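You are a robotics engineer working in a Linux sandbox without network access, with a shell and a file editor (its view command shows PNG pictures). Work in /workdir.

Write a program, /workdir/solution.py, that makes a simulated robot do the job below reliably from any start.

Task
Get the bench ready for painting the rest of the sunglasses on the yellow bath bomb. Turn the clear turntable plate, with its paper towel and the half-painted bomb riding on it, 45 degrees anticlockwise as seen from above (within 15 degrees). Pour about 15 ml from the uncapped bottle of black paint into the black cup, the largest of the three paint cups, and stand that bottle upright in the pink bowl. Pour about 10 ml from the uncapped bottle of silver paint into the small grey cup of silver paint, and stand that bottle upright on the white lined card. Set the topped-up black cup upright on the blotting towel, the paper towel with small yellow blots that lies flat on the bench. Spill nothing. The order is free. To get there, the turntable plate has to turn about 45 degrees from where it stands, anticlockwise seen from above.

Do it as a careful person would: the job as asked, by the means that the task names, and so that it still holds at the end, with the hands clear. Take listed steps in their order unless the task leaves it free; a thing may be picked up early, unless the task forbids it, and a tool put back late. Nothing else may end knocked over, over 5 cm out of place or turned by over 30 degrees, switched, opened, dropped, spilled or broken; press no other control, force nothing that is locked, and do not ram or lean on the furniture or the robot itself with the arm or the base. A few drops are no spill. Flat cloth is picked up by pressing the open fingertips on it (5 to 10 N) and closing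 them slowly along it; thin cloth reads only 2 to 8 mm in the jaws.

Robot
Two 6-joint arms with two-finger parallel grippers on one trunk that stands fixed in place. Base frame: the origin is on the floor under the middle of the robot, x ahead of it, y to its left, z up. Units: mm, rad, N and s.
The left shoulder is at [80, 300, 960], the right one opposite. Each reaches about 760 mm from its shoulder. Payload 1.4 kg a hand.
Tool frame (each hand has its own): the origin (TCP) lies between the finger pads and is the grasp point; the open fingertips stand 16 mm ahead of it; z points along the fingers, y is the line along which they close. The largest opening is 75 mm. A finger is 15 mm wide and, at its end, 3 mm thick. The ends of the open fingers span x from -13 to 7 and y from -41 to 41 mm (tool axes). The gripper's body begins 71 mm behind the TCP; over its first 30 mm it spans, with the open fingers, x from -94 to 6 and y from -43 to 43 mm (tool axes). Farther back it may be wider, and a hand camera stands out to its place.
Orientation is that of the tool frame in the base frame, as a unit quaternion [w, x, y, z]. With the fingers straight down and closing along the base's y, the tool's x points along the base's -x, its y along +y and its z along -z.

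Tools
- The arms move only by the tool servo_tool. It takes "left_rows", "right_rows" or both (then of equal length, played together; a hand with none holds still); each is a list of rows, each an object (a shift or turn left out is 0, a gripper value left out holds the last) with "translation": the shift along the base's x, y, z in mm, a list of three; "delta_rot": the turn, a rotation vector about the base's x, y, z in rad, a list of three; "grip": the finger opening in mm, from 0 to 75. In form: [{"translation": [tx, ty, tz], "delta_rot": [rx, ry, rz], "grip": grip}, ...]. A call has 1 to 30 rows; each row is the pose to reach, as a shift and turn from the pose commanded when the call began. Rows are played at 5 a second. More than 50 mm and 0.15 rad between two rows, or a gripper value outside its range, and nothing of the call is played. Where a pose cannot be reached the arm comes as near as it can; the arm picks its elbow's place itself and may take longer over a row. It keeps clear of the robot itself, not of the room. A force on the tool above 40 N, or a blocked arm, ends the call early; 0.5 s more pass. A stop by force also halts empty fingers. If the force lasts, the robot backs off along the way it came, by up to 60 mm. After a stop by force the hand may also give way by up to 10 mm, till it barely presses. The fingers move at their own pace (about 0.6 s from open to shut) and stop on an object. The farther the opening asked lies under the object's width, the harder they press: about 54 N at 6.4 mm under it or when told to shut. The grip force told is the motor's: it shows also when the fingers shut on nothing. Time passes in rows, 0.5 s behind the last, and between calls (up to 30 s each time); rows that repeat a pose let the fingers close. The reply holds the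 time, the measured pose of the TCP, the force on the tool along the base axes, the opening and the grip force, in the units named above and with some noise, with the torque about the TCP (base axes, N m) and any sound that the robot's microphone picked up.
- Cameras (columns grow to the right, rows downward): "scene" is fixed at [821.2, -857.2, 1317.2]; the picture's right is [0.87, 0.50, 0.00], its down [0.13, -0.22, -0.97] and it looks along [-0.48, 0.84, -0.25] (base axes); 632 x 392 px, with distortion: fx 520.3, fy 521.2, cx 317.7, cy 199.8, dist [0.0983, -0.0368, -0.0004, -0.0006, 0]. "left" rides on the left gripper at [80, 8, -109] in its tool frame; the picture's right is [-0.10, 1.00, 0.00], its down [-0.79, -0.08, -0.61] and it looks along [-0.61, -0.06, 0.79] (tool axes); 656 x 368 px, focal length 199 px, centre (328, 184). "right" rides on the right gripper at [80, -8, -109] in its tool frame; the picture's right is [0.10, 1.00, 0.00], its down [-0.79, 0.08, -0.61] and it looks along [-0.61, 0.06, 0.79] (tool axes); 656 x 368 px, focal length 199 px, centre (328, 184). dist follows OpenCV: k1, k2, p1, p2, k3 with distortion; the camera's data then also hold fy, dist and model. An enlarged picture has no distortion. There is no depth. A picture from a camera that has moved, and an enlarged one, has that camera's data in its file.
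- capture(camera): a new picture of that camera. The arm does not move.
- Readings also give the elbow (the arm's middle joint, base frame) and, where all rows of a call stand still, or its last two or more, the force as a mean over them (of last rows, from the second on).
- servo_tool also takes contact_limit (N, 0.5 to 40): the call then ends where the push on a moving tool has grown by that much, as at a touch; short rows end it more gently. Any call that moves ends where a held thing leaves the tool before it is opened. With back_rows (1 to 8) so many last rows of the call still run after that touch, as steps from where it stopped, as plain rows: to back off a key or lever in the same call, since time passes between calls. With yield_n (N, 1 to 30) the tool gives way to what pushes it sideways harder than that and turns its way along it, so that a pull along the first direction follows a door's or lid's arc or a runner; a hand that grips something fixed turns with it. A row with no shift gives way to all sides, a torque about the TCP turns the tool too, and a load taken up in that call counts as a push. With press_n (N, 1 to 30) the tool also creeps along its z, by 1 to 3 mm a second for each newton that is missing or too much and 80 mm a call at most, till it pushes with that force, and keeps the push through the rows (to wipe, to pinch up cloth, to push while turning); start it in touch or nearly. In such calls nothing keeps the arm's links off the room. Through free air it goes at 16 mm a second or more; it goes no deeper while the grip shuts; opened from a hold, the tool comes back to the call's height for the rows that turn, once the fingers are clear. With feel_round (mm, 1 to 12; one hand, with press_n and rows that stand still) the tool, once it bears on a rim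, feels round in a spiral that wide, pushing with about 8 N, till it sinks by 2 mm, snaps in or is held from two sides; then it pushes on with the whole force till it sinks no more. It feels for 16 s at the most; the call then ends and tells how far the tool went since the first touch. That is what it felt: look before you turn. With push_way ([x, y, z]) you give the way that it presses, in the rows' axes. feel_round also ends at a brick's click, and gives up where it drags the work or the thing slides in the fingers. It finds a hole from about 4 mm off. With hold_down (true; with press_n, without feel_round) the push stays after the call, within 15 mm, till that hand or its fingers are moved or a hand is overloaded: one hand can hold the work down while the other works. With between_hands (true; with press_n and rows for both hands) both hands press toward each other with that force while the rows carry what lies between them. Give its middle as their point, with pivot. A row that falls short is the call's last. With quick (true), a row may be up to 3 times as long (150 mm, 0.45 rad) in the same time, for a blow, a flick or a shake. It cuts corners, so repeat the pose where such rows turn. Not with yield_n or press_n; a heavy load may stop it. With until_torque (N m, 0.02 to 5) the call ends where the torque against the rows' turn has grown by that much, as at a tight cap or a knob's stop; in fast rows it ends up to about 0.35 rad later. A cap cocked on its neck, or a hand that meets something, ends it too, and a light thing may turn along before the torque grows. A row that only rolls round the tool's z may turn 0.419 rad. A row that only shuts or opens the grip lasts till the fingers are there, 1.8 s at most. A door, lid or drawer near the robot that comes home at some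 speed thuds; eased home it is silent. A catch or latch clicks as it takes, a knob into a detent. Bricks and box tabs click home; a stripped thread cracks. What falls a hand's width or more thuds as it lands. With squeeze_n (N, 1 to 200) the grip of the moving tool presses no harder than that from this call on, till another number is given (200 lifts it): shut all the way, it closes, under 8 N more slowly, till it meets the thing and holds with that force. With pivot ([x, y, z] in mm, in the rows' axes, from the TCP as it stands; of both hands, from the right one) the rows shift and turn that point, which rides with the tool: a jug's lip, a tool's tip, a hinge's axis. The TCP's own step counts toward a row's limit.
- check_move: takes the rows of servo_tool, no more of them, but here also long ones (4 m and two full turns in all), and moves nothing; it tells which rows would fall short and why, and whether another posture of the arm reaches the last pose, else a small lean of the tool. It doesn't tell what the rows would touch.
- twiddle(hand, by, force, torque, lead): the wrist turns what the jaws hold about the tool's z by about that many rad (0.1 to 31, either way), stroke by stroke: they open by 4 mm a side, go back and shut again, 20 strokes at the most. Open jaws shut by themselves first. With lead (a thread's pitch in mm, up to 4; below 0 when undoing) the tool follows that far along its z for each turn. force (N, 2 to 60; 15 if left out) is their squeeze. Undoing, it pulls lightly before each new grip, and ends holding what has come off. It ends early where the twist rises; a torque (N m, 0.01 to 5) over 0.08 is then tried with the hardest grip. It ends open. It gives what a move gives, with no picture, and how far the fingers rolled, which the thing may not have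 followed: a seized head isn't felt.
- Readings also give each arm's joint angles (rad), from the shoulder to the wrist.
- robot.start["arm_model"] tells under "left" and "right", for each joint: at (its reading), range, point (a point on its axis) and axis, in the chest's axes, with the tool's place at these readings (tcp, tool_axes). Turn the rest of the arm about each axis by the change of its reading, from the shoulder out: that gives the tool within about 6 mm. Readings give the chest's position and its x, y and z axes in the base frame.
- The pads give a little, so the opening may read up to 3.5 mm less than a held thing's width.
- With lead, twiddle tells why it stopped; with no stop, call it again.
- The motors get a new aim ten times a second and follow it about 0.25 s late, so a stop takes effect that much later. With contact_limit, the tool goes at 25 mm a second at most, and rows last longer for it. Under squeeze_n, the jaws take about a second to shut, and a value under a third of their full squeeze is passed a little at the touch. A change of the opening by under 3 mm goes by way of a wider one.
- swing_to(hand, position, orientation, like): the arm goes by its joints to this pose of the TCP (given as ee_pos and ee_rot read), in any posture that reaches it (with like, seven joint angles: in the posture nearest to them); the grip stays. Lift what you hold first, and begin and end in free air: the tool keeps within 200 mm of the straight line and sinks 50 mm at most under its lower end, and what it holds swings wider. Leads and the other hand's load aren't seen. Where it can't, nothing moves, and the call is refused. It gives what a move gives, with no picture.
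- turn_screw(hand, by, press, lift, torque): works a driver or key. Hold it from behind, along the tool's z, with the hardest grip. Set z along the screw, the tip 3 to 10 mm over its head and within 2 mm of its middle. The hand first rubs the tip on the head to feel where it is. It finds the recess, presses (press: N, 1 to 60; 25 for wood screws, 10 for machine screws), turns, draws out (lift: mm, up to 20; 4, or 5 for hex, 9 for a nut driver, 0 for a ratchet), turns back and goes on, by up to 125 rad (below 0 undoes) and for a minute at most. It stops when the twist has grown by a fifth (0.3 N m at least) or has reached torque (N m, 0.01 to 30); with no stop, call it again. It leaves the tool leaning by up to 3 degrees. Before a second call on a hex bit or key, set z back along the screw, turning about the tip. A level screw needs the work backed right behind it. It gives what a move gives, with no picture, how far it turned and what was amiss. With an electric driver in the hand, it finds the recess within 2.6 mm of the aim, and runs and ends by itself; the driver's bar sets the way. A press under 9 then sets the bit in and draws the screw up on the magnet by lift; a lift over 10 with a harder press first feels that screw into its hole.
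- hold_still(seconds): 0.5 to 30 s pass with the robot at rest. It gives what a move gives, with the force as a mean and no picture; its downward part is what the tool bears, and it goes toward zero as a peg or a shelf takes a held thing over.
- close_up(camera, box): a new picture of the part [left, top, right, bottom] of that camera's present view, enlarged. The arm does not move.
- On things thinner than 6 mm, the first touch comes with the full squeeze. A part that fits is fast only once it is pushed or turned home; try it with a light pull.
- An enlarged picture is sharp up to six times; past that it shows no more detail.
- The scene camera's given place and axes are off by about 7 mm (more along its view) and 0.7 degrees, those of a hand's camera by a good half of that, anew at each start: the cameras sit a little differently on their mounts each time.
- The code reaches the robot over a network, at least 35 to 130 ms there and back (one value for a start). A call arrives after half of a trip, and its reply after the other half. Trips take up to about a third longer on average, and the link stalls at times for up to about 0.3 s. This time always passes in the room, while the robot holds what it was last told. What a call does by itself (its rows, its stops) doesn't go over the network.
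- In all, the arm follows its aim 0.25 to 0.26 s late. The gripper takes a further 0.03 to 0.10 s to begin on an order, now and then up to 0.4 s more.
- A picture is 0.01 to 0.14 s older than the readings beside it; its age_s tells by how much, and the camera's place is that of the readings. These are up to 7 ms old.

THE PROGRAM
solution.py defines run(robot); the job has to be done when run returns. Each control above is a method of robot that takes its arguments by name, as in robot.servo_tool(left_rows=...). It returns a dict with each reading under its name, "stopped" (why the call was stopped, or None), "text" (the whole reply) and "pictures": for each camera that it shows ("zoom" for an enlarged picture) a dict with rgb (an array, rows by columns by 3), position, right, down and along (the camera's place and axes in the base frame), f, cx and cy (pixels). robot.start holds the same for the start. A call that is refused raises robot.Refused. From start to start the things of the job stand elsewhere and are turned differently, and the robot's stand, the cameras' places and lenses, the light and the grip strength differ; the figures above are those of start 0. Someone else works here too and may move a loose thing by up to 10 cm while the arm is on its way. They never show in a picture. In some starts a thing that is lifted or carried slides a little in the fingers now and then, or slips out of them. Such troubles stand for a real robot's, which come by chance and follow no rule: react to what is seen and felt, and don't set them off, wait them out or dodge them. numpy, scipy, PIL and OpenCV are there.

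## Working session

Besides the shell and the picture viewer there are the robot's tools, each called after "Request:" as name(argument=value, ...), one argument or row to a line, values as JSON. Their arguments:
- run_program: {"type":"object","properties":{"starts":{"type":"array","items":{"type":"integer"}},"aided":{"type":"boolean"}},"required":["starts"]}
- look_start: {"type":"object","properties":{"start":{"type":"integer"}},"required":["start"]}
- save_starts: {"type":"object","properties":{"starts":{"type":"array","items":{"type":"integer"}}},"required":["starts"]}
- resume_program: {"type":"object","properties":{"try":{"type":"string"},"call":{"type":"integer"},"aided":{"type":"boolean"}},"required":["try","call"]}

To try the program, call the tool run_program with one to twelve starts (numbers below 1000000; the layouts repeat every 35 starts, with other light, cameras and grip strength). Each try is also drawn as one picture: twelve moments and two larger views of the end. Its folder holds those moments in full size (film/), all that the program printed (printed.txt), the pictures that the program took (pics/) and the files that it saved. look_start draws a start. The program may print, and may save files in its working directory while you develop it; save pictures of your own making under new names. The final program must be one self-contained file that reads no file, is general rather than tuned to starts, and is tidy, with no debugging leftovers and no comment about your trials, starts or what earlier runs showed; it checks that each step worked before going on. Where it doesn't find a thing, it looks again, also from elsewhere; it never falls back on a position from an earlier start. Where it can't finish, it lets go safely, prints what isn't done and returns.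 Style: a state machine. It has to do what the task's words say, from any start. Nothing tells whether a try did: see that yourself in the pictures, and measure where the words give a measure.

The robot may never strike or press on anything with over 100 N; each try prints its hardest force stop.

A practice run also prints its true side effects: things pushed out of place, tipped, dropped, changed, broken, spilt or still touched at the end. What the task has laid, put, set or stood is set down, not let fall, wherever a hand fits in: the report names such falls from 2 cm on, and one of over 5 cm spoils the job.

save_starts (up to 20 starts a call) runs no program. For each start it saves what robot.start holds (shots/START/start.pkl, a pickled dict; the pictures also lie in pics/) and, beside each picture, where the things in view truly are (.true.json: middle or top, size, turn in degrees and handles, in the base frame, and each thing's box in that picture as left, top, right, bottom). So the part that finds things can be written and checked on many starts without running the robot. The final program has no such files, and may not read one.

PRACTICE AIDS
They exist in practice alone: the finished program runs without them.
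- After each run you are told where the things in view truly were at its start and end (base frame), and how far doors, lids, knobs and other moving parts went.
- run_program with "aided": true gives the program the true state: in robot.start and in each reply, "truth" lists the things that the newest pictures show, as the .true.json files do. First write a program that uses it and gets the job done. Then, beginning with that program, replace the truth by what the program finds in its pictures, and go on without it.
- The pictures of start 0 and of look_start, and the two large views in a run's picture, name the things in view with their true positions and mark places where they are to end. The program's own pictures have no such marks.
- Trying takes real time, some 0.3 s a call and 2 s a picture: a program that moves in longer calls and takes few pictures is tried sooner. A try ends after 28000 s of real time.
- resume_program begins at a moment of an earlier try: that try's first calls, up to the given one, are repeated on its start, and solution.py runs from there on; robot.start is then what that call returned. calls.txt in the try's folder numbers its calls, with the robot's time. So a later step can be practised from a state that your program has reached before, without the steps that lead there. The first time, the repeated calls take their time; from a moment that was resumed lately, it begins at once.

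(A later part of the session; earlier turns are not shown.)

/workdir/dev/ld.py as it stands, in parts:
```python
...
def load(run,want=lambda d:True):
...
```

Request:
run_program(
  starts=[128,129,130,131,132,133,134,135,136,137,138,139],
  aided=false,
)

```text
start 128: the program ran to its end; ended at 447 s after 306 calls; force stops 0; side effects: none; picture: runs/020_start128/film.png
truly, at the start (base frame, mm): turntable plate middle [772.0, -29.0, 916.0], turned to 0.0 degrees (shut 0.0, open 360.0); black paint bottle middle [519.0, 299.0, 951.0], turned -142.0 degrees; black paint cup middle [407.0, 46.0, 918.0], turned -60.0 degrees; pink weighing bowl middle [395.0, 212.0, 926.0], turned -102.0 degrees; silver paint bottle middle [543.0, -159.0, 951.0], turned -115.0 degrees; silver paint cup middle [524.0, -57.0, 914.0], turned 105.0 degrees; batch card middle [395.0, -148.0, 901.0], turned -87.0 degrees; blotting paper towel middle [719.0, 149.0, 900.0], its own corners [[605.0, 225.0, 900.0], [605.0, 75.0, 900.0], [833.0, 74.0, 900.0], [833.0, 224.0, 900.0]], 100% lying open; lid middle [500.0, 360.0, 907.0], turned -90.0 degrees; lid middle [500.0, -320.0, 907.0], turned -90.0 degrees; stirring stick middle [670.0, 265.0, 901.0], turned -12.0 degrees; blue mould plunger middle [640.0, -445.0, 932.0], turned -90.0 degrees; unpainted bath bomb middle [670.0, 485.0, 935.0], turned -145.0 degrees; mint green paintbrush middle [637.0, 55.0, 904.0], turned -12.0 degrees
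truly, at the end (base frame, mm): turntable plate middle [772.0, -29.0, 916.0], turned to 44.0 degrees (shut 0.0, open 360.0); black paint bottle middle [397.0, 212.0, 958.0], turned -162.0 degrees; black paint cup middle [664.0, 149.0, 919.0], turned -50.0 degrees; pink weighing bowl middle [395.0, 212.0, 926.0], turned -102.0 degrees; silver paint bottle middle [396.0, -148.0, 954.0], turned -55.0 degrees; silver paint cup middle [524.0, -57.0, 914.0], turned 105.0 degrees; batch card middle [397.0, -148.0, 901.0], turned -87.0 degrees; blotting paper towel middle [719.0, 149.0, 900.0], its own corners [[605.0, 225.0, 900.0], [605.0, 75.0, 900.0], [833.0, 74.0, 901.0], [833.0, 224.0, 900.0]], 100% lying open; lid middle [500.0, -320.0, 907.0], turned -90.0 degrees; lid middle [500.0, 360.0, 907.0], turned -90.0 degrees
truly, parts that move: turntable plate turns from 0 (shut) to 360 (open) degrees: 0 at the start, 0 to 44 on the way, 44 at the end; kitchen scale tare button slides from 0 (shut) to 2 (open) mm: -0 at the start, -0 to -0 on the way, -0 at the end
CHOOSE: the other lid does not show where it was
CHOOSE: the pink bowl does not show where it was
Measured: the plate has turned by 44 of 45 degrees; the silver cup has had 9.8 of 10 ml; the black cup has had 16.2 of 15 ml.
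The bench is ready for painting.

start 129: the program ran to its end; ended at 584 s after 384 calls; force stops 0; side effects: none; picture: runs/020_start129/film.png
truly, at the start (base frame, mm): turntable plate middle [772.0, -29.0, 916.0], turned to 0.0 degrees (shut 0.0, open 360.0); black paint bottle middle [484.0, 233.0, 951.0], turned -148.0 degrees; black paint cup middle [493.0, 65.0, 918.0], turned -114.0 degrees; pink weighing bowl middle [373.0, 203.0, 926.0], turned 164.0 degrees; silver paint bottle middle [519.0, -217.0, 951.0], turned 179.0 degrees; silver paint cup middle [515.0, -64.0, 914.0], turned 148.0 degrees; batch card middle [420.0, -60.0, 901.0], turned 90.0 degrees; blotting paper towel middle [719.0, 149.0, 900.0], its own corners [[605.0, 225.0, 900.0], [605.0, 75.0, 900.0], [833.0, 74.0, 900.0], [833.0, 224.0, 900.0]], 100% lying open; lid middle [500.0, 360.0, 907.0], turned -90.0 degrees; lid middle [500.0, -320.0, 907.0], turned -90.0 degrees; stirring stick middle [670.0, 265.0, 901.0], turned -12.0 degrees; blue mould plunger middle [640.0, -445.0, 932.0], turned -90.0 degrees; unpainted bath bomb middle [670.0, 485.0, 935.0], turned -145.0 degrees; mint green paintbrush middle [637.0, 55.0, 904.0], turned -12.0 degrees
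truly, at the end (base frame, mm): turntable plate middle [772.0, -29.0, 916.0], turned to 44.8 degrees (shut 0.0, open 360.0); black paint bottle middle [373.0, 203.0, 958.0], turned -109.0 degrees; black paint cup middle [671.0, 140.0, 919.0], turned -86.0 degrees; pink weighing bowl middle [373.0, 203.0, 926.0], turned 164.0 degrees; silver paint bottle middle [420.0, -58.0, 954.0], turned 123.0 degrees; silver paint cup middle [515.0, -64.0, 914.0], turned 148.0 degrees; batch card middle [420.0, -60.0, 901.0], turned 90.0 degrees; blotting paper towel middle [719.0, 149.0, 900.0], its own corners [[605.0, 225.0, 900.0], [605.0, 75.0, 900.0], [833.0, 74.0, 900.0], [833.0, 224.0, 900.0]], 100% lying open; lid middle [500.0, -320.0, 907.0], turned -90.0 degrees; lid middle [500.0, 360.0, 907.0], turned -90.0 degrees
truly, parts that move: turntable plate turns from 0 (shut) to 360 (open) degrees: 0 at the start, 0 to 44.8 on the way, 44.8 at the end; kitchen scale tare button slides from 0 (shut) to 2 (open) mm: -0 at the start, -0 to -0 on the way, -0 at the end
PICK: the silver bottle has slid in the fingers
POUR: there is no room to pour into the silver cup
PLACE: the silver bottle has slid in the fingers
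Measured: the plate has turned by 43 of 45 degrees; the silver cup has had 8.5 of 10 ml; the black cup has had 14.8 of 15 ml.
The bench is ready for painting.

start 130: the program ran to its end; ended at 410 s after 283 calls; force stops 0; side effects: none; picture: runs/020_start130/film.png
truly, at the start (base frame, mm): turntable plate middle [772.0, -29.0, 916.0], turned to 0.0 degrees (shut 0.0, open 360.0); black paint bottle middle [514.0, 286.0, 951.0], turned -109.0 degrees; black paint cup middle [418.0, 49.0, 918.0], turned -8.0 degrees; pink weighing bowl middle [382.0, 188.0, 926.0], turned -12.0 degrees; silver paint bottle middle [525.0, -98.0, 951.0], turned -86.0 degrees; silver paint cup middle [457.0, -40.0, 914.0], turned -91.0 degrees; batch card middle [342.0, -132.0, 901.0], turned -75.0 degrees; blotting paper towel middle [719.0, 149.0, 900.0], its own corners [[605.0, 225.0, 900.0], [605.0, 75.0, 900.0], [833.0, 74.0, 900.0], [833.0, 224.0, 900.0]], 100% lying open; lid middle [500.0, 360.0, 907.0], turned -90.0 degrees; lid middle [500.0, -320.0, 907.0], turned -90.0 degrees; stirring stick middle [670.0, 265.0, 901.0], turned -12.0 degrees; blue mould plunger middle [640.0, -445.0, 932.0], turned -90.0 degrees; unpainted bath bomb middle [670.0, 485.0, 935.0], turned -145.0 degrees; mint green paintbrush middle [637.0, 55.0, 904.0], turned -12.0 degrees
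truly, at the end (base frame, mm): turntable plate middle [773.0, -29.0, 916.0], turned to 49.4 degrees (shut 0.0, open 360.0); black paint bottle middle [381.0, 185.0, 958.0], turned -59.0 degrees; black paint cup middle [666.0, 148.0, 919.0], turned -8.0 degrees; pink weighing bowl middle [382.0, 188.0, 926.0], turned -12.0 degrees; silver paint bottle middle [342.0, -132.0, 954.0], turned -6.0 degrees; silver paint cup middle [457.0, -40.0, 914.0], turned -91.0 degrees; batch card middle [343.0, -132.0, 901.0], turned -75.0 degrees; blotting paper towel middle [719.0, 149.0, 900.0], its own corners [[605.0, 225.0, 900.0], [605.0, 75.0, 900.0], [833.0, 74.0, 901.0], [833.0, 224.0, 900.0]], 100% lying open; lid middle [500.0, -320.0, 907.0], turned -90.0 degrees; lid middle [500.0, 360.0, 907.0], turned -90.0 degrees
truly, parts that move: turntable plate turns from 0 (shut) to 360 (open) degrees: 0 at the start, 0 to 49.4 on the way, 49.4 at the end; kitchen scale tare button slides from 0 (shut) to 2 (open) mm: -0 at the start, -0 to -0 on the way, -0 at the end
Measured: the plate has turned by 49 of 45 degrees; the silver cup has had 9.3 of 10 ml; the black cup has had 14.8 of 15 ml.
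The bench is ready for painting.

start 131: the program ran to its end; ended at 376 s after 258 calls; force stops 0; side effects: none; picture: runs/020_start131/film.png
truly, at the start (base frame, mm): turntable plate middle [772.0, -429.0, 916.0], turned to 0.0 degrees (shut 0.0, open 360.0); black paint bottle middle [447.0, -96.0, 951.0], turned 74.0 degrees; black paint cup middle [467.0, -324.0, 918.0], turned 9.0 degrees; pink weighing bowl middle [379.0, -210.0, 926.0], turned -85.0 degrees; silver paint bottle middle [484.0, -501.0, 951.0], turned -126.0 degrees; silver paint cup middle [463.0, -426.0, 914.0], turned -13.0 degrees; batch card middle [487.0, -617.0, 901.0], turned -123.0 degrees; blotting paper towel middle [719.0, -251.0, 900.0], its own corners [[605.0, -175.0, 900.0], [605.0, -325.0, 900.0], [833.0, -326.0, 900.0], [833.0, -176.0, 900.0]], 100% lying open; round bath bomb middle [665.0, 315.0, 947.0], turned -90.0 degrees; finished bath bomb middle [665.0, 195.0, 935.0], turned -148.0 degrees; lid middle [500.0, -720.0, 907.0], turned -90.0 degrees; lid middle [500.0, -40.0, 907.0], turned -90.0 degrees; blue cleaning cloth middle [651.0, 491.0, 903.0], its own corners [[564.0, 578.0, 903.0], [564.0, 413.0, 904.0], [728.0, 410.0, 908.0], [729.0, 573.0, 903.0]], 100% lying open; mint green paintbrush middle [637.0, -345.0, 904.0], turned -12.0 degrees; unpainted bath bomb middle [670.0, 85.0, 935.0], turned -145.0 degrees
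truly, at the end (base frame, mm): turntable plate middle [772.0, -429.0, 916.0], turned to 40.1 degrees (shut 0.0, open 360.0); black paint bottle middle [379.0, -209.0, 958.0], turned 55.0 degrees; black paint cup middle [697.0, -250.0, 919.0], turned -11.0 degrees; pink weighing bowl middle [379.0, -210.0, 926.0], turned -85.0 degrees; silver paint bottle middle [488.0, -617.0, 954.0], turned -136.0 degrees; silver paint cup middle [463.0, -426.0, 914.0], turned -13.0 degrees; batch card middle [487.0, -617.0, 901.0], turned -123.0 degrees; blotting paper towel middle [719.0, -251.0, 900.0], its own corners [[605.0, -175.0, 900.0], [605.0, -325.0, 900.0], [833.0, -326.0, 901.0], [833.0, -176.0, 900.0]], 100% lying open; lid middle [500.0, -40.0, 907.0], turned -90.0 degrees; mint green paintbrush middle [637.0, -345.0, 904.0], turned -12.0 degrees; round bath bomb middle [665.0, 315.0, 947.0], turned -90.0 degrees
truly, parts that move: turntable plate turns from 0 (shut) to 360 (open) degrees: 0 at the start, 0 to 40.2 on the way, 40.1 at the end
Measured: the plate has turned by 40 of 45 degrees; the silver cup has had 9.5 of 10 ml; the black cup has had 13.8 of 15 ml.
The bench is ready for painting.

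start 132: the program ran to its end; ended at 399 s after 280 calls; force stops 0; side effects: none; picture: runs/020_start132/film.png
truly, at the start (base frame, mm): turntable plate middle [772.0, -29.0, 916.0], turned to 0.0 degrees (shut 0.0, open 360.0); black paint bottle middle [548.0, 289.0, 951.0], turned -60.0 degrees; black paint cup middle [436.0, 37.0, 918.0], turned 169.0 degrees; pink weighing bowl middle [426.0, 248.0, 926.0], turned -157.0 degrees; silver paint bottle middle [510.0, -90.0, 951.0], turned 179.0 degrees; silver paint cup middle [510.0, -171.0, 914.0], turned -85.0 degrees; batch card middle [357.0, -133.0, 901.0], turned 68.0 degrees; blotting paper towel middle [719.0, 149.0, 900.0], its own corners [[605.0, 225.0, 900.0], [605.0, 75.0, 900.0], [833.0, 74.0, 900.0], [833.0, 224.0, 900.0]], 100% lying open; lid middle [500.0, 360.0, 907.0], turned -90.0 degrees; lid middle [500.0, -320.0, 907.0], turned -90.0 degrees; stirring stick middle [670.0, 265.0, 901.0], turned -12.0 degrees; unpainted bath bomb middle [670.0, 485.0, 935.0], turned -145.0 degrees; blue mould plunger middle [640.0, -445.0, 932.0], turned -90.0 degrees; mint green paintbrush middle [637.0, 55.0, 904.0], turned -12.0 degrees
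truly, at the end (base frame, mm): turntable plate middle [773.0, -30.0, 916.0], turned to 48.3 degrees (shut 0.0, open 360.0); black paint bottle middle [427.0, 245.0, 958.0], turned -11.0 degrees; black paint cup middle [667.0, 147.0, 919.0], turned -141.0 degrees; pink weighing bowl middle [426.0, 248.0, 926.0], turned -157.0 degrees; silver paint bottle middle [357.0, -131.0, 954.0], turned 159.0 degrees; silver paint cup middle [510.0, -171.0, 914.0], turned -85.0 degrees; batch card middle [359.0, -132.0, 901.0], turned 68.0 degrees; blotting paper towel middle [719.0, 149.0, 900.0], its own corners [[605.0, 225.0, 900.0], [605.0, 75.0, 900.0], [833.0, 74.0, 901.0], [833.0, 224.0, 900.0]], 100% lying open; lid middle [500.0, 360.0, 907.0], turned -90.0 degrees; lid middle [500.0, -320.0, 907.0], turned -90.0 degrees
truly, parts that move: turntable plate turns from 0 (shut) to 360 (open) degrees: 0 at the start, 0 to 48.3 on the way, 48.3 at the end; kitchen scale tare button slides from 0 (shut) to 2 (open) mm: -0 at the start, -0 to -0 on the way, -0 at the end
Measured: the plate has turned by 48 of 45 degrees; the silver cup has had 10.4 of 10 ml; the black cup has had 13.5 of 15 ml.
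The bench is ready for painting.

start 133: the program ran to its end; ended at 462 s after 298 calls; force stops 0; side effects: none; picture: runs/020_start133/film.png
truly, at the start (base frame, mm): turntable plate middle [822.0, 21.0, 916.0], turned to 0.0 degrees (shut 0.0, open 360.0); black paint bottle middle [587.0, 172.0, 951.0], turned -3.0 degrees; black paint cup middle [501.0, 113.0, 918.0], turned -33.0 degrees; pink weighing bowl middle [405.0, 280.0, 926.0], turned -2.0 degrees; silver paint bottle middle [534.0, -49.0, 951.0], turned -96.0 degrees; silver paint cup middle [441.0, 5.0, 914.0], turned 117.0 degrees; batch card middle [402.0, -108.0, 901.0], turned 4.0 degrees; blotting paper towel middle [769.0, 199.0, 900.0], its own corners [[655.0, 275.0, 900.0], [655.0, 125.0, 900.0], [883.0, 124.0, 900.0], [883.0, 274.0, 900.0]], 100% lying open; lid middle [550.0, -270.0, 907.0], turned -90.0 degrees; lid middle [550.0, 410.0, 907.0], turned -90.0 degrees; blue mould plunger middle [690.0, -395.0, 932.0], turned -90.0 degrees; blue mould sleeve middle [750.0, -290.0, 937.0], turned -90.0 degrees
truly, at the end (base frame, mm): turntable plate middle [822.0, 21.0, 916.0], turned to 48.3 degrees (shut 0.0, open 360.0); black paint bottle middle [407.0, 279.0, 958.0], turned -43.0 degrees; black paint cup middle [695.0, 200.0, 919.0], turned 16.0 degrees; pink weighing bowl middle [405.0, 280.0, 926.0], turned -2.0 degrees; silver paint bottle middle [400.0, -106.0, 954.0], turned -126.0 degrees; silver paint cup middle [441.0, 5.0, 914.0], turned 117.0 degrees; batch card middle [404.0, -107.0, 901.0], turned 4.0 degrees; blotting paper towel middle [769.0, 200.0, 900.0], its own corners [[656.0, 275.0, 900.0], [655.0, 125.0, 900.0], [883.0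, 124.0, 900.0], [884.0, 274.0, 900.0]], 100% lying open; lid middle [550.0, -270.0, 907.0], turned -90.0 degrees; lid middle [550.0, 410.0, 907.0], turned -90.0 degrees
truly, parts that move: turntable plate turns from 0 (shut) to 360 (open) degrees: 0 at the start, 0 to 48.3 on the way, 48.3 at the end; kitchen scale tare button slides from 0 (shut) to 2 (open) mm: -0 at the start, -0 to -0 on the way, -0 at the end
Measured: the plate has turned by 48 of 45 degrees; the silver cup has had 8.6 of 10 ml; the black cup has had 14.4 of 15 ml.
The bench is ready for painting.

start 134: the program ran to its end; ended at 421 s after 290 calls; force stops 0; side effects: none; picture: runs/020_start134/film.png
truly, at the start (base frame, mm): turntable plate middle [772.0, -29.0, 916.0], turned to 0.0 degrees (shut 0.0, open 360.0); black paint bottle middle [545.0, 139.0, 951.0], turned -127.0 degrees; black paint cup middle [424.0, 79.0, 918.0], turned -164.0 degrees; pink weighing bowl middle [420.0, 215.0, 926.0], turned -93.0 degrees; silver paint bottle middle [538.0, -259.0, 951.0], turned 124.0 degrees; silver paint cup middle [474.0, -38.0, 914.0], turned 153.0 degrees; batch card middle [373.0, -118.0, 901.0], turned 64.0 degrees; blotting paper towel middle [719.0, 149.0, 900.0], its own corners [[605.0, 225.0, 900.0], [605.0, 75.0, 900.0], [833.0, 74.0, 900.0], [833.0, 224.0, 900.0]], 100% lying open; lid middle [500.0, 360.0, 907.0], turned -90.0 degrees; lid middle [500.0, -320.0, 907.0], turned -90.0 degrees; stirring stick middle [670.0, 265.0, 901.0], turned -12.0 degrees; unpainted bath bomb middle [670.0, 485.0, 935.0], turned -145.0 degrees; blue mould plunger middle [640.0, -445.0, 932.0], turned -90.0 degrees; mint green paintbrush middle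 [637.0, 55.0, 904.0], turned -12.0 degrees
truly, at the end (base frame, mm): turntable plate middle [772.0, -29.0, 916.0], turned to 45.9 degrees (shut 0.0, open 360.0); black paint bottle middle [421.0, 214.0, 958.0], turned -107.0 degrees; black paint cup middle [668.0, 148.0, 919.0], turned 175.0 degrees; pink weighing bowl middle [420.0, 215.0, 926.0], turned -93.0 degrees; silver paint bottle middle [372.0, -120.0, 954.0], turned -156.0 degrees; silver paint cup middle [474.0, -38.0, 914.0], turned 153.0 degrees; batch card middle [374.0, -117.0, 901.0], turned 64.0 degrees; blotting paper towel middle [719.0, 149.0, 900.0], its own corners [[605.0, 225.0, 900.0], [605.0, 75.0, 900.0], [833.0, 74.0, 900.0], [833.0, 224.0, 900.0]], 100% lying open; lid middle [500.0, 360.0, 907.0], turned -90.0 degrees; lid middle [500.0, -320.0, 907.0], turned -90.0 degrees
truly, parts that move: turntable plate turns from 0 (shut) to 360 (open) degrees: 0 at the start, 0 to 45.9 on the way, 45.9 at the end
CHOOSE: the other lid does not show where it was
Measured: the plate has turned by 38 of 45 degrees; the silver cup has had 10.5 of 10 ml; the black cup has had 14.0 of 15 ml.
The bench is ready for painting.

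start 135: the program ran to its end; ended at 399 s after 278 calls; force stops 0; side effects: none; picture: runs/020_start135/film.png
truly, at the start (base frame, mm): turntable plate middle [772.0, -29.0, 916.0], turned to 0.0 degrees (shut 0.0, open 360.0); black paint bottle middle [546.0, 179.0, 951.0], turned 74.0 degrees; black paint cup middle [417.0, 62.0, 918.0], turned 145.0 degrees; pink weighing bowl middle [391.0, 290.0, 926.0], turned 127.0 degrees; silver paint bottle middle [538.0, -110.0, 951.0], turned -155.0 degrees; silver paint cup middle [484.0, -42.0, 914.0], turned 93.0 degrees; batch card middle [408.0, -182.0, 901.0], turned -1.0 degrees; blotting paper towel middle [719.0, 149.0, 900.0], its own corners [[605.0, 225.0, 900.0], [605.0, 75.0, 900.0], [833.0, 74.0, 900.0], [833.0, 224.0, 900.0]], 100% lying open; lid middle [500.0, 360.0, 907.0], turned -90.0 degrees; lid middle [500.0, -320.0, 907.0], turned -90.0 degrees; stirring stick middle [670.0, 265.0, 901.0], turned -12.0 degrees; blue mould plunger middle [640.0, -445.0, 932.0], turned -90.0 degrees; unpainted bath bomb middle [670.0, 485.0, 935.0], turned -145.0 degrees; mint green paintbrush middle [637.0, 55.0, 904.0], turned -12.0 degrees
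truly, at the end (base frame, mm): turntable plate middle [772.0, -29.0, 916.0], turned to 43.8 degrees (shut 0.0, open 360.0); black paint bottle middle [393.0, 290.0, 958.0], turned 24.0 degrees; black paint cup middle [669.0, 149.0, 919.0], turned -174.0 degrees; pink weighing bowl middle [391.0, 290.0, 926.0], turned 127.0 degrees; silver paint bottle middle [407.0, -180.0, 954.0], turned -175.0 degrees; silver paint cup middle [484.0, -42.0, 914.0], turned 93.0 degrees; batch card middle [409.0, -182.0, 901.0], turned -2.0 degrees; blotting paper towel middle [719.0, 149.0, 900.0], its own corners [[605.0, 225.0, 900.0], [605.0, 75.0, 900.0], [833.0, 74.0, 900.0], [833.0, 224.0, 900.0]], 100% lying open; lid middle [500.0, 360.0, 907.0], turned -90.0 degrees; lid middle [500.0, -320.0, 907.0], turned -90.0 degrees
truly, parts that move: turntable plate turns from 0 (shut) to 360 (open) degrees: 0 at the start, 0 to 43.8 on the way, 43.8 at the end; kitchen scale tare button slides from 0 (shut) to 2 (open) mm: -0 at the start, -0 to -0 on the way, -0 at the end
Measured: the plate has turned by 44 of 45 degrees; the silver cup has had 10.8 of 10 ml; the black cup has had 13.5 of 15 ml.
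The bench is ready for painting.

start 136: the program ran to its end; ended at 402 s after 279 calls; force stops 0; side effects: none; picture: runs/020_start136/film.png
truly, at the start (base frame, mm): turntable plate middle [772.0, -29.0, 916.0], turned to 0.0 degrees (shut 0.0, open 360.0); black paint bottle middle [522.0, 236.0, 951.0], turned 62.0 degrees; black paint cup middle [465.0, 90.0, 918.0], turned 1.0 degrees; pink weighing bowl middle [381.0, 261.0, 926.0], turned 155.0 degrees; silver paint bottle middle [481.0, -42.0, 951.0], turned 101.0 degrees; silver paint cup middle [395.0, 1.0, 914.0], turned -33.0 degrees; batch card middle [515.0, -225.0, 901.0], turned 6.0 degrees; blotting paper towel middle [719.0, 149.0, 900.0], its own corners [[605.0, 225.0, 900.0], [605.0, 75.0, 900.0], [833.0, 74.0, 900.0], [833.0, 224.0, 900.0]], 100% lying open; lid middle [500.0, 360.0, 907.0], turned -90.0 degrees; lid middle [500.0, -320.0, 907.0], turned -90.0 degrees; stirring stick middle [670.0, 265.0, 901.0], turned -12.0 degrees; blue mould plunger middle [640.0, -445.0, 932.0], turned -90.0 degrees; unpainted bath bomb middle [670.0, 485.0, 935.0], turned -145.0 degrees; mint green paintbrush middle [637.0, 55.0, 904.0], turned -12.0 degrees
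truly, at the end (base frame, mm): turntable plate middle [772.0, -29.0, 916.0], turned to 50.9 degrees (shut 0.0, open 360.0); black paint bottle middle [381.0, 265.0, 958.0], turned 62.0 degrees; black paint cup middle [659.0, 152.0, 919.0], turned 9.0 degrees; pink weighing bowl middle [381.0, 261.0, 926.0], turned 155.0 degrees; silver paint bottle middle [514.0, -227.0, 954.0], turned 86.0 degrees; silver paint cup middle [395.0, 1.0, 914.0], turned -33.0 degrees; batch card middle [516.0, -225.0, 901.0], turned 5.0 degrees; blotting paper towel middle [719.0, 149.0, 900.0], its own corners [[605.0, 225.0, 900.0], [605.0, 75.0, 900.0], [833.0, 74.0, 900.0], [833.0, 224.0, 900.0]], 100% lying open; lid middle [500.0, -320.0, 907.0], turned -90.0 degrees; lid middle [500.0, 360.0, 907.0], turned -90.0 degrees
truly, parts that move: turntable plate turns from 0 (shut) to 360 (open) degrees: 0 at the start, 0 to 50.9 on the way, 50.9 at the end; kitchen scale tare button slides from 0 (shut) to 2 (open) mm: -0 at the start, -0 to -0 on the way, -0 at the end
Measured: the plate has turned by 51 of 45 degrees; the silver cup has had 9.6 of 10 ml; the black cup has had 13.8 of 15 ml.
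The bench is ready for painting.

start 137: the program ran to its end; ended at 429 s after 298 calls; force stops 0; side effects: none; picture: runs/020_start137/film.png
truly, at the start (base frame, mm): turntable plate middle [772.0, -29.0, 916.0], turned to 0.0 degrees (shut 0.0, open 360.0); black paint bottle middle [509.0, 215.0, 951.0], turned 3.0 degrees; black paint cup middle [450.0, 74.0, 918.0], turned 28.0 degrees; pink weighing bowl middle [364.0, 199.0, 926.0], turned -84.0 degrees; silver paint bottle middle [517.0, -257.0, 951.0], turned 165.0 degrees; silver paint cup middle [546.0, -130.0, 914.0], turned 18.0 degrees; batch card middle [387.0, -103.0, 901.0], turned 10.0 degrees; blotting paper towel middle [719.0, 149.0, 900.0], its own corners [[605.0, 225.0, 900.0], [605.0, 75.0, 900.0], [833.0, 74.0, 900.0], [833.0, 224.0, 900.0]], 100% lying open; lid middle [500.0, 360.0, 907.0], turned -90.0 degrees; lid middle [500.0, -320.0, 907.0], turned -90.0 degrees; stirring stick middle [670.0, 265.0, 901.0], turned -12.0 degrees; blue mould plunger middle [640.0, -445.0, 932.0], turned -90.0 degrees; unpainted bath bomb middle [670.0, 485.0, 935.0], turned -145.0 degrees; mint green paintbrush middle [637.0, 55.0, 904.0], turned -12.0 degrees
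truly, at the end (base frame, mm): turntable plate middle [772.0, -29.0, 916.0], turned to 44.8 degrees (shut 0.0, open 360.0); black paint bottle middle [363.0, 197.0, 958.0], turned 62.0 degrees; black paint cup middle [679.0, 149.0, 919.0], turned 8.0 degrees; pink weighing bowl middle [364.0, 199.0, 926.0], turned -84.0 degrees; silver paint bottle middle [388.0, -102.0, 954.0], turned -155.0 degrees; silver paint cup middle [546.0, -130.0, 914.0], turned 18.0 degrees; batch card middle [389.0, -102.0, 901.0], turned 10.0 degrees; blotting paper towel middle [719.0, 149.0, 900.0], its own corners [[605.0, 225.0, 900.0], [605.0, 75.0, 900.0], [833.0, 74.0, 900.0], [833.0, 224.0, 900.0]], 100% lying open; lid middle [500.0, 360.0, 907.0], turned -90.0 degrees; lid middle [500.0, -320.0, 907.0], turned -90.0 degrees
truly, parts that move: turntable plate turns from 0 (shut) to 360 (open) degrees: 0 at the start, 0 to 44.8 on the way, 44.8 at the end
Measured: the plate has turned by 45 of 45 degrees; the silver cup has had 10.8 of 10 ml; the black cup has had 14.5 of 15 ml.
The bench is ready for painting.

start 138: the program ran to its end; ended at 505 s after 336 calls; force stops 0; side effects: none; picture: runs/020_start138/film.png
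truly, at the start (base frame, mm): turntable plate middle [772.0, -29.0, 916.0], turned to 0.0 degrees (shut 0.0, open 360.0); black paint bottle middle [504.0, 297.0, 951.0], turned 18.0 degrees; black paint cup middle [422.0, 25.0, 918.0], turned -40.0 degrees; pink weighing bowl middle [384.0, 194.0, 926.0], turned -57.0 degrees; silver paint bottle middle [501.0, -154.0, 951.0], turned 7.0 degrees; silver paint cup middle [550.0, -47.0, 914.0], turned 98.0 degrees; batch card middle [388.0, -198.0, 901.0], turned -117.0 degrees; blotting paper towel middle [719.0, 149.0, 900.0], its own corners [[605.0, 225.0, 900.0], [605.0, 75.0, 900.0], [833.0, 74.0, 900.0], [833.0, 224.0, 900.0]], 100% lying open; lid middle [500.0, 360.0, 907.0], turned -90.0 degrees; lid middle [500.0, -320.0, 907.0], turned -90.0 degrees; stirring stick middle [670.0, 265.0, 901.0], turned -12.0 degrees; blue mould plunger middle [640.0, -445.0, 932.0], turned -90.0 degrees; unpainted bath bomb middle [670.0, 485.0, 935.0], turned -145.0 degrees; mint green paintbrush middle [637.0, 55.0, 904.0], turned -12.0 degrees
truly, at the end (base frame, mm): turntable plate middle [772.0, -29.0, 916.0], turned to 46.6 degrees (shut 0.0, open 360.0); black paint bottle middle [385.0, 195.0, 958.0], turned -4.0 degrees; black paint cup middle [668.0, 148.0, 919.0], turned -15.0 degrees; pink weighing bowl middle [386.0, 193.0, 926.0], turned -57.0 degrees; silver paint bottle middle [388.0, -198.0, 954.0], turned -58.0 degrees; silver paint cup middle [550.0, -47.0, 914.0], turned 98.0 degrees; batch card middle [389.0, -198.0, 901.0], turned -117.0 degrees; blotting paper towel middle [719.0, 149.0, 900.0], its own corners [[605.0, 225.0, 900.0], [605.0, 75.0, 900.0], [833.0, 74.0, 900.0], [833.0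, 224.0, 900.0]], 100% lying open; lid middle [500.0, 360.0, 907.0], turned -90.0 degrees; lid middle [500.0, -320.0, 907.0], turned -90.0 degrees
truly, parts that move: turntable plate turns from 0 (shut) to 360 (open) degrees: 0 at the start, 0 to 46.6 on the way, 46.6 at the end; kitchen scale tare button slides from 0 (shut) to 2 (open) mm: -0 at the start, -0 to -0 on the way, -0 at the end
POUR: the other lid does not show where it was
PLACE: the black bottle has slid in the fingers
Measured: the plate has turned by 46 of 45 degrees; the silver cup has had 8.6 of 10 ml; the black cup has had 15.1 of 15 ml.
The bench is ready for painting.

start 139: the program ran to its end; ended at 510 s after 358 calls; force stops 0; side effects: none; picture: runs/020_start139/film.png
truly, at the start (base frame, mm): turntable plate middle [822.0, 21.0, 916.0], turned to 0.0 degrees (shut 0.0, open 360.0); black paint bottle middle [573.0, 181.0, 951.0], turned -5.0 degrees; black paint cup middle [498.0, 135.0, 918.0], turned -6.0 degrees; pink weighing bowl middle [406.0, 294.0, 926.0], turned 15.0 degrees; silver paint bottle middle [529.0, -131.0, 951.0], turned 109.0 degrees; silver paint cup middle [532.0, 21.0, 914.0], turned -93.0 degrees; batch card middle [399.0, -73.0, 901.0], turned 135.0 degrees; blotting paper towel middle [769.0, 199.0, 900.0], its own corners [[655.0, 275.0, 900.0], [655.0, 125.0, 900.0], [883.0, 124.0, 900.0], [883.0, 274.0, 900.0]], 100% lying open; lid middle [550.0, -270.0, 907.0], turned -90.0 degrees; lid middle [550.0, 410.0, 907.0], turned -90.0 degrees; blue mould plunger middle [690.0, -395.0, 932.0], turned -90.0 degrees; blue mould sleeve middle [750.0, -290.0, 937.0], turned -90.0 degrees
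truly, at the end (base frame, mm): turntable plate middle [822.0, 21.0, 916.0], turned to 43.4 degrees (shut 0.0, open 360.0); black paint bottle middle [408.0, 293.0, 958.0], turned -44.0 degrees; black paint cup middle [693.0, 218.0, 919.0], turned -64.0 degrees; pink weighing bowl middle [406.0, 294.0, 926.0], turned 15.0 degrees; silver paint bottle middle [399.0, -76.0, 954.0], turned 79.0 degrees; silver paint cup middle [532.0, 21.0, 914.0], turned -93.0 degrees; batch card middle [400.0, -74.0, 901.0], turned 135.0 degrees; blotting paper towel middle [769.0, 199.0, 900.0], its own corners [[655.0, 275.0, 900.0], [655.0, 125.0, 900.0], [883.0, 124.0, 900.0], [883.0, 274.0, 900.0]], 100% lying open; lid middle [550.0, -270.0, 907.0], turned -90.0 degrees; lid middle [550.0, 410.0, 907.0], turned -90.0 degrees
truly, parts that move: turntable plate turns from 0 (shut) to 360 (open) degrees: 0 at the start, 0 to 43.5 on the way, 43.4 at the end; kitchen scale tare button slides from 0 (shut) to 2 (open) mm: -0 at the start, -0 to -0 on the way, -0 at the end
CHOOSE: the blotting towel does not show where it was
RECOVER: the card was not found standing
RECOVER: the other lid was not found standing
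CHOOSE: the card does not show where it was
RECOVER: the card was not found standing
Measured: the plate has turned by 43 of 45 degrees; the silver cup has had 9.6 of 10 ml; the black cup has had 14.6 of 15 ml.
The bench is ready for painting.
```

```bash
cd /workdir; md5sum solution.py /tmp/final_020.py; wc -l solution.py; python3 -m py_compile solution.py && echo ok; grep -nE "open\(|truth|pickle|imwrite|\.save\(|np\.load|import os" solution.py; ls runs/020_start139 runs/020_start129; ls -d runs/020*
```

```text
662a6b829c2b75d7356c83462ea26820  solution.py
662a6b829c2b75d7356c83462ea26820  /tmp/final_020.py
1862 solution.py
ok
runs/020_start129:
calls.txt
film
film.png
pics
printed.txt
solution.py

runs/020_start139:
calls.txt
film
film.png
pics
printed.txt
solution.py
runs/020_start128
runs/020_start129
runs/020_start130
runs/020_start131
runs/020_start132
runs/020_start133
runs/020_start134
runs/020_start135
runs/020_start136
runs/020_start137
runs/020_start138
runs/020_start139
```

View /workdir/runs/020_start139/film.png

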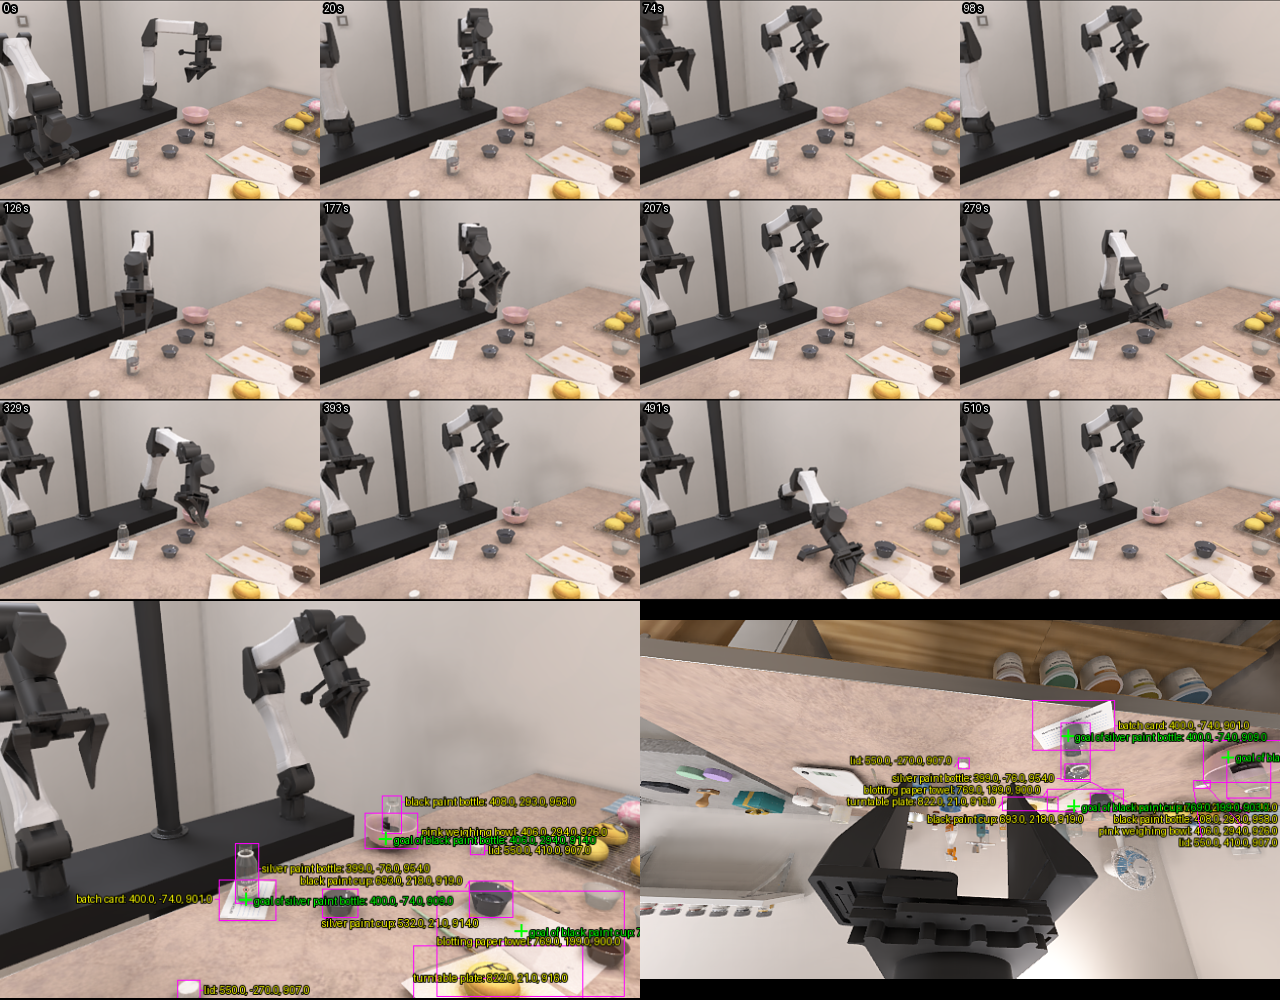

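View /workdir/runs/020_start129/film.png

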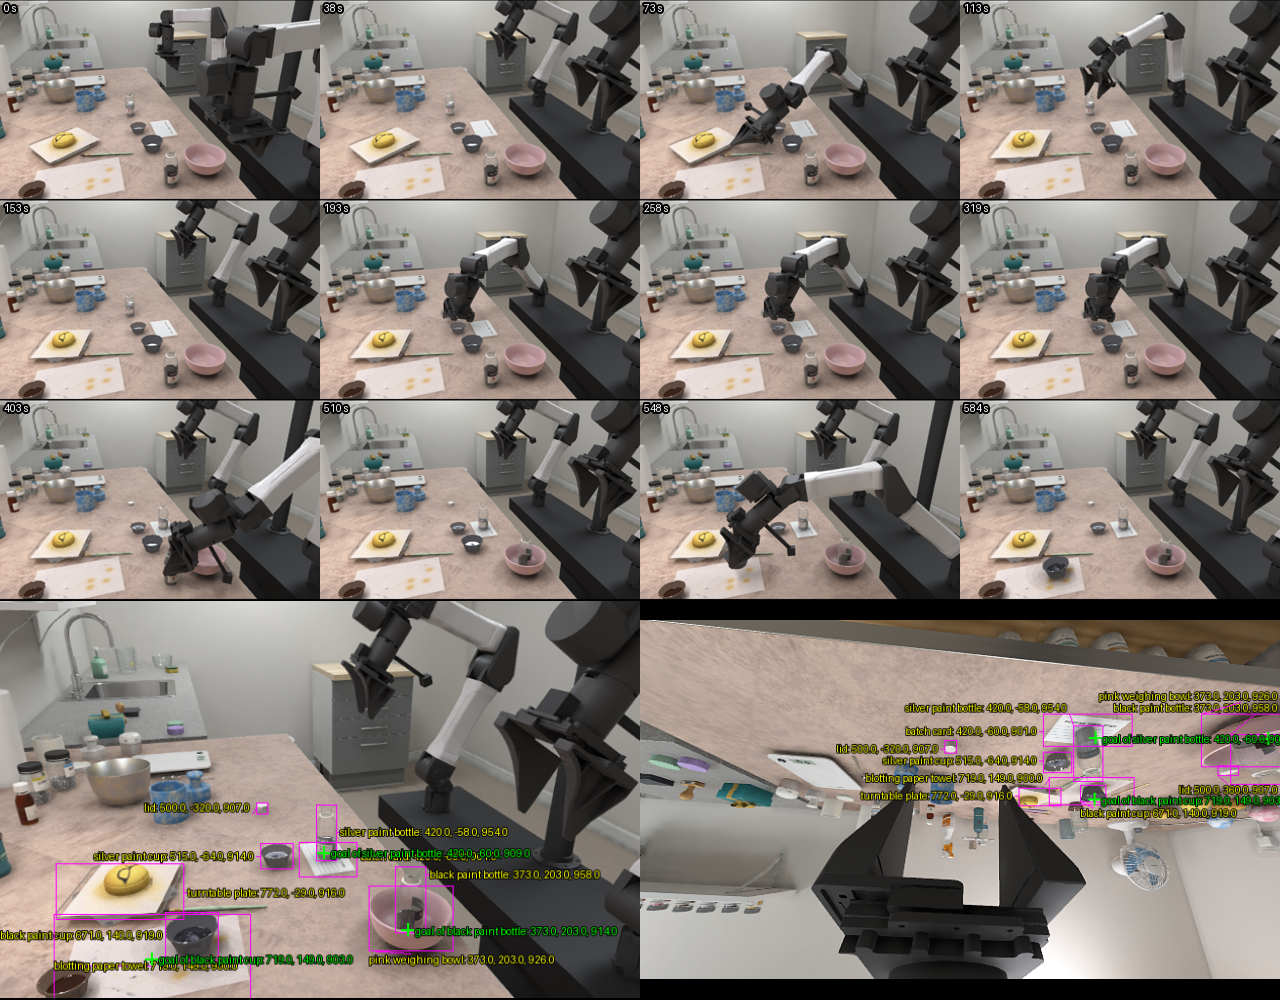

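```bash
cd /workdir; for s in 128 129 134 138 139; do echo "== $s"; cat runs/020_start$s/printed.txt | tail -25; done
```

```text
== 128
CHOOSE: the other lid does not show where it was
CHOOSE: the pink bowl does not show where it was
Measured: the plate has turned by 44 of 45 degrees; the silver cup has had 9.8 of 10 ml; the black cup has had 16.2 of 15 ml.
The bench is ready for painting.
== 129
PICK: the silver bottle has slid in the fingers
POUR: there is no room to pour into the silver cup
PLACE: the silver bottle has slid in the fingers
Measured: the plate has turned by 43 of 45 degrees; the silver cup has had 8.5 of 10 ml; the black cup has had 14.8 of 15 ml.
The bench is ready for painting.
== 134
CHOOSE: the other lid does not show where it was
Measured: the plate has turned by 38 of 45 degrees; the silver cup has had 10.5 of 10 ml; the black cup has had 14.0 of 15 ml.
The bench is ready for painting.
== 138
POUR: the other lid does not show where it was
PLACE: the black bottle has slid in the fingers
Measured: the plate has turned by 46 of 45 degrees; the silver cup has had 8.6 of 10 ml; the black cup has had 15.1 of 15 ml.
The bench is ready for painting.
== 139
CHOOSE: the blotting towel does not show where it was
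RECOVER: the card was not found standing
RECOVER: the other lid was not found standing
CHOOSE: the card does not show where it was
RECOVER: the card was not found standing
Measured: the plate has turned by 43 of 45 degrees; the silver cup has had 9.6 of 10 ml; the black cup has had 14.6 of 15 ml.
The bench is ready for painting.
```

```bash
cd /workdir; ls runs/020_start139/film | tail -5; ls runs/020_start139/pics | tail -12; python3 - <<'E'
import json,glob
for f in sorted(glob.glob('shots/34/**/*.true.json',recursive=True))[:3]:
    d=json.load(open(f))
    items=d if isinstance(d,list) else d.get('things',d)
    for t in (items if isinstance(items,list) else items.values()):
        s=json.dumps(t)
        if 'blotting' in s or 'black paint cup' in s: print(f,s)
E
```

```text
07_279s.png
08_329s.png
09_393s.png
10_491s.png
11_510s.png
380_left.json
380_left.png
387_left.json
387_left.png
388_zoom.json
388_zoom.png
390_scene.json
390_scene.png
391_left.json
391_left.png
392_right.json
392_right.png
shots/34/pics/000_left.true.json {"name": "black paint cup", "centre": [498.0, 135.0, 918.0], "size": [66.0, 65.0, 36.0], "yaw": -6.0, "tilt": 0, "foot_top_z": [900.0, 936.0], "box": [141, 238, 185, 269]}
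shots/34/pics/000_left.true.json {"name": "blotting paper towel", "centre": [769.0, 199.0, 900.0], "corners": [[883.0, 124.0, 900.0], [883.0, 274.0, 900.0], [655.0, 275.0, 900.0], [655.0, 125.0, 900.0]], "top_z": 901.0, "own_corners": [[655.0, 275.0, 900.0], [655.0, 125.0, 900.0], [883.0, 124.0, 900.0], [883.0, 274.0, 900.0]], "lies_open": 1.0, "box": [208, 284, 233, 310]}
shots/34/pics/000_right.true.json {"name": "black paint cup", "centre": [498.0, 135.0, 918.0], "size": [66.0, 65.0, 36.0], "yaw": -6.0, "tilt": 0, "foot_top_z": [900.0, 936.0], "box": [624, 326, 656, 368]}
shots/34/pics/000_right.true.json {"name": "blotting paper towel", "centre": [769.0, 199.0, 900.0], "corners": [[883.0, 124.0, 900.0], [883.0, 274.0, 900.0], [655.0, 275.0, 900.0], [655.0, 125.0, 900.0]], "top_z": 901.0, "own_corners": [[655.0, 275.0, 900.0], [655.0, 125.0, 900.0], [883.0, 124.0, 900.0], [883.0, 274.0, 900.0]], "lies_open": 1.0, "box": [513, 358, 616, 368]}
shots/34/pics/000_scene.true.json {"name": "black paint cup", "centre": [498.0, 135.0, 918.0], "size": [66.0, 65.0, 36.0], "yaw": -6.0, "tilt": 0, "foot_top_z": [900.0, 936.0], "box": [350, 258, 387, 287]}
shots/34/pics/000_scene.true.json {"name": "blotting paper towel", "centre": [769.0, 199.0, 900.0], "corners": [[883.0, 124.0, 900.0], [883.0, 274.0, 900.0], [655.0, 275.0, 900.0], [655.0, 125.0, 900.0]], "top_z": 901.0, "own_corners": [[655.0, 275.0, 900.0], [655.0, 125.0, 900.0], [883.0, 124.0, 900.0], [883.0, 274.0, 900.0]], "lies_open": 1.0, "box": [437, 287, 625, 374]}
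```

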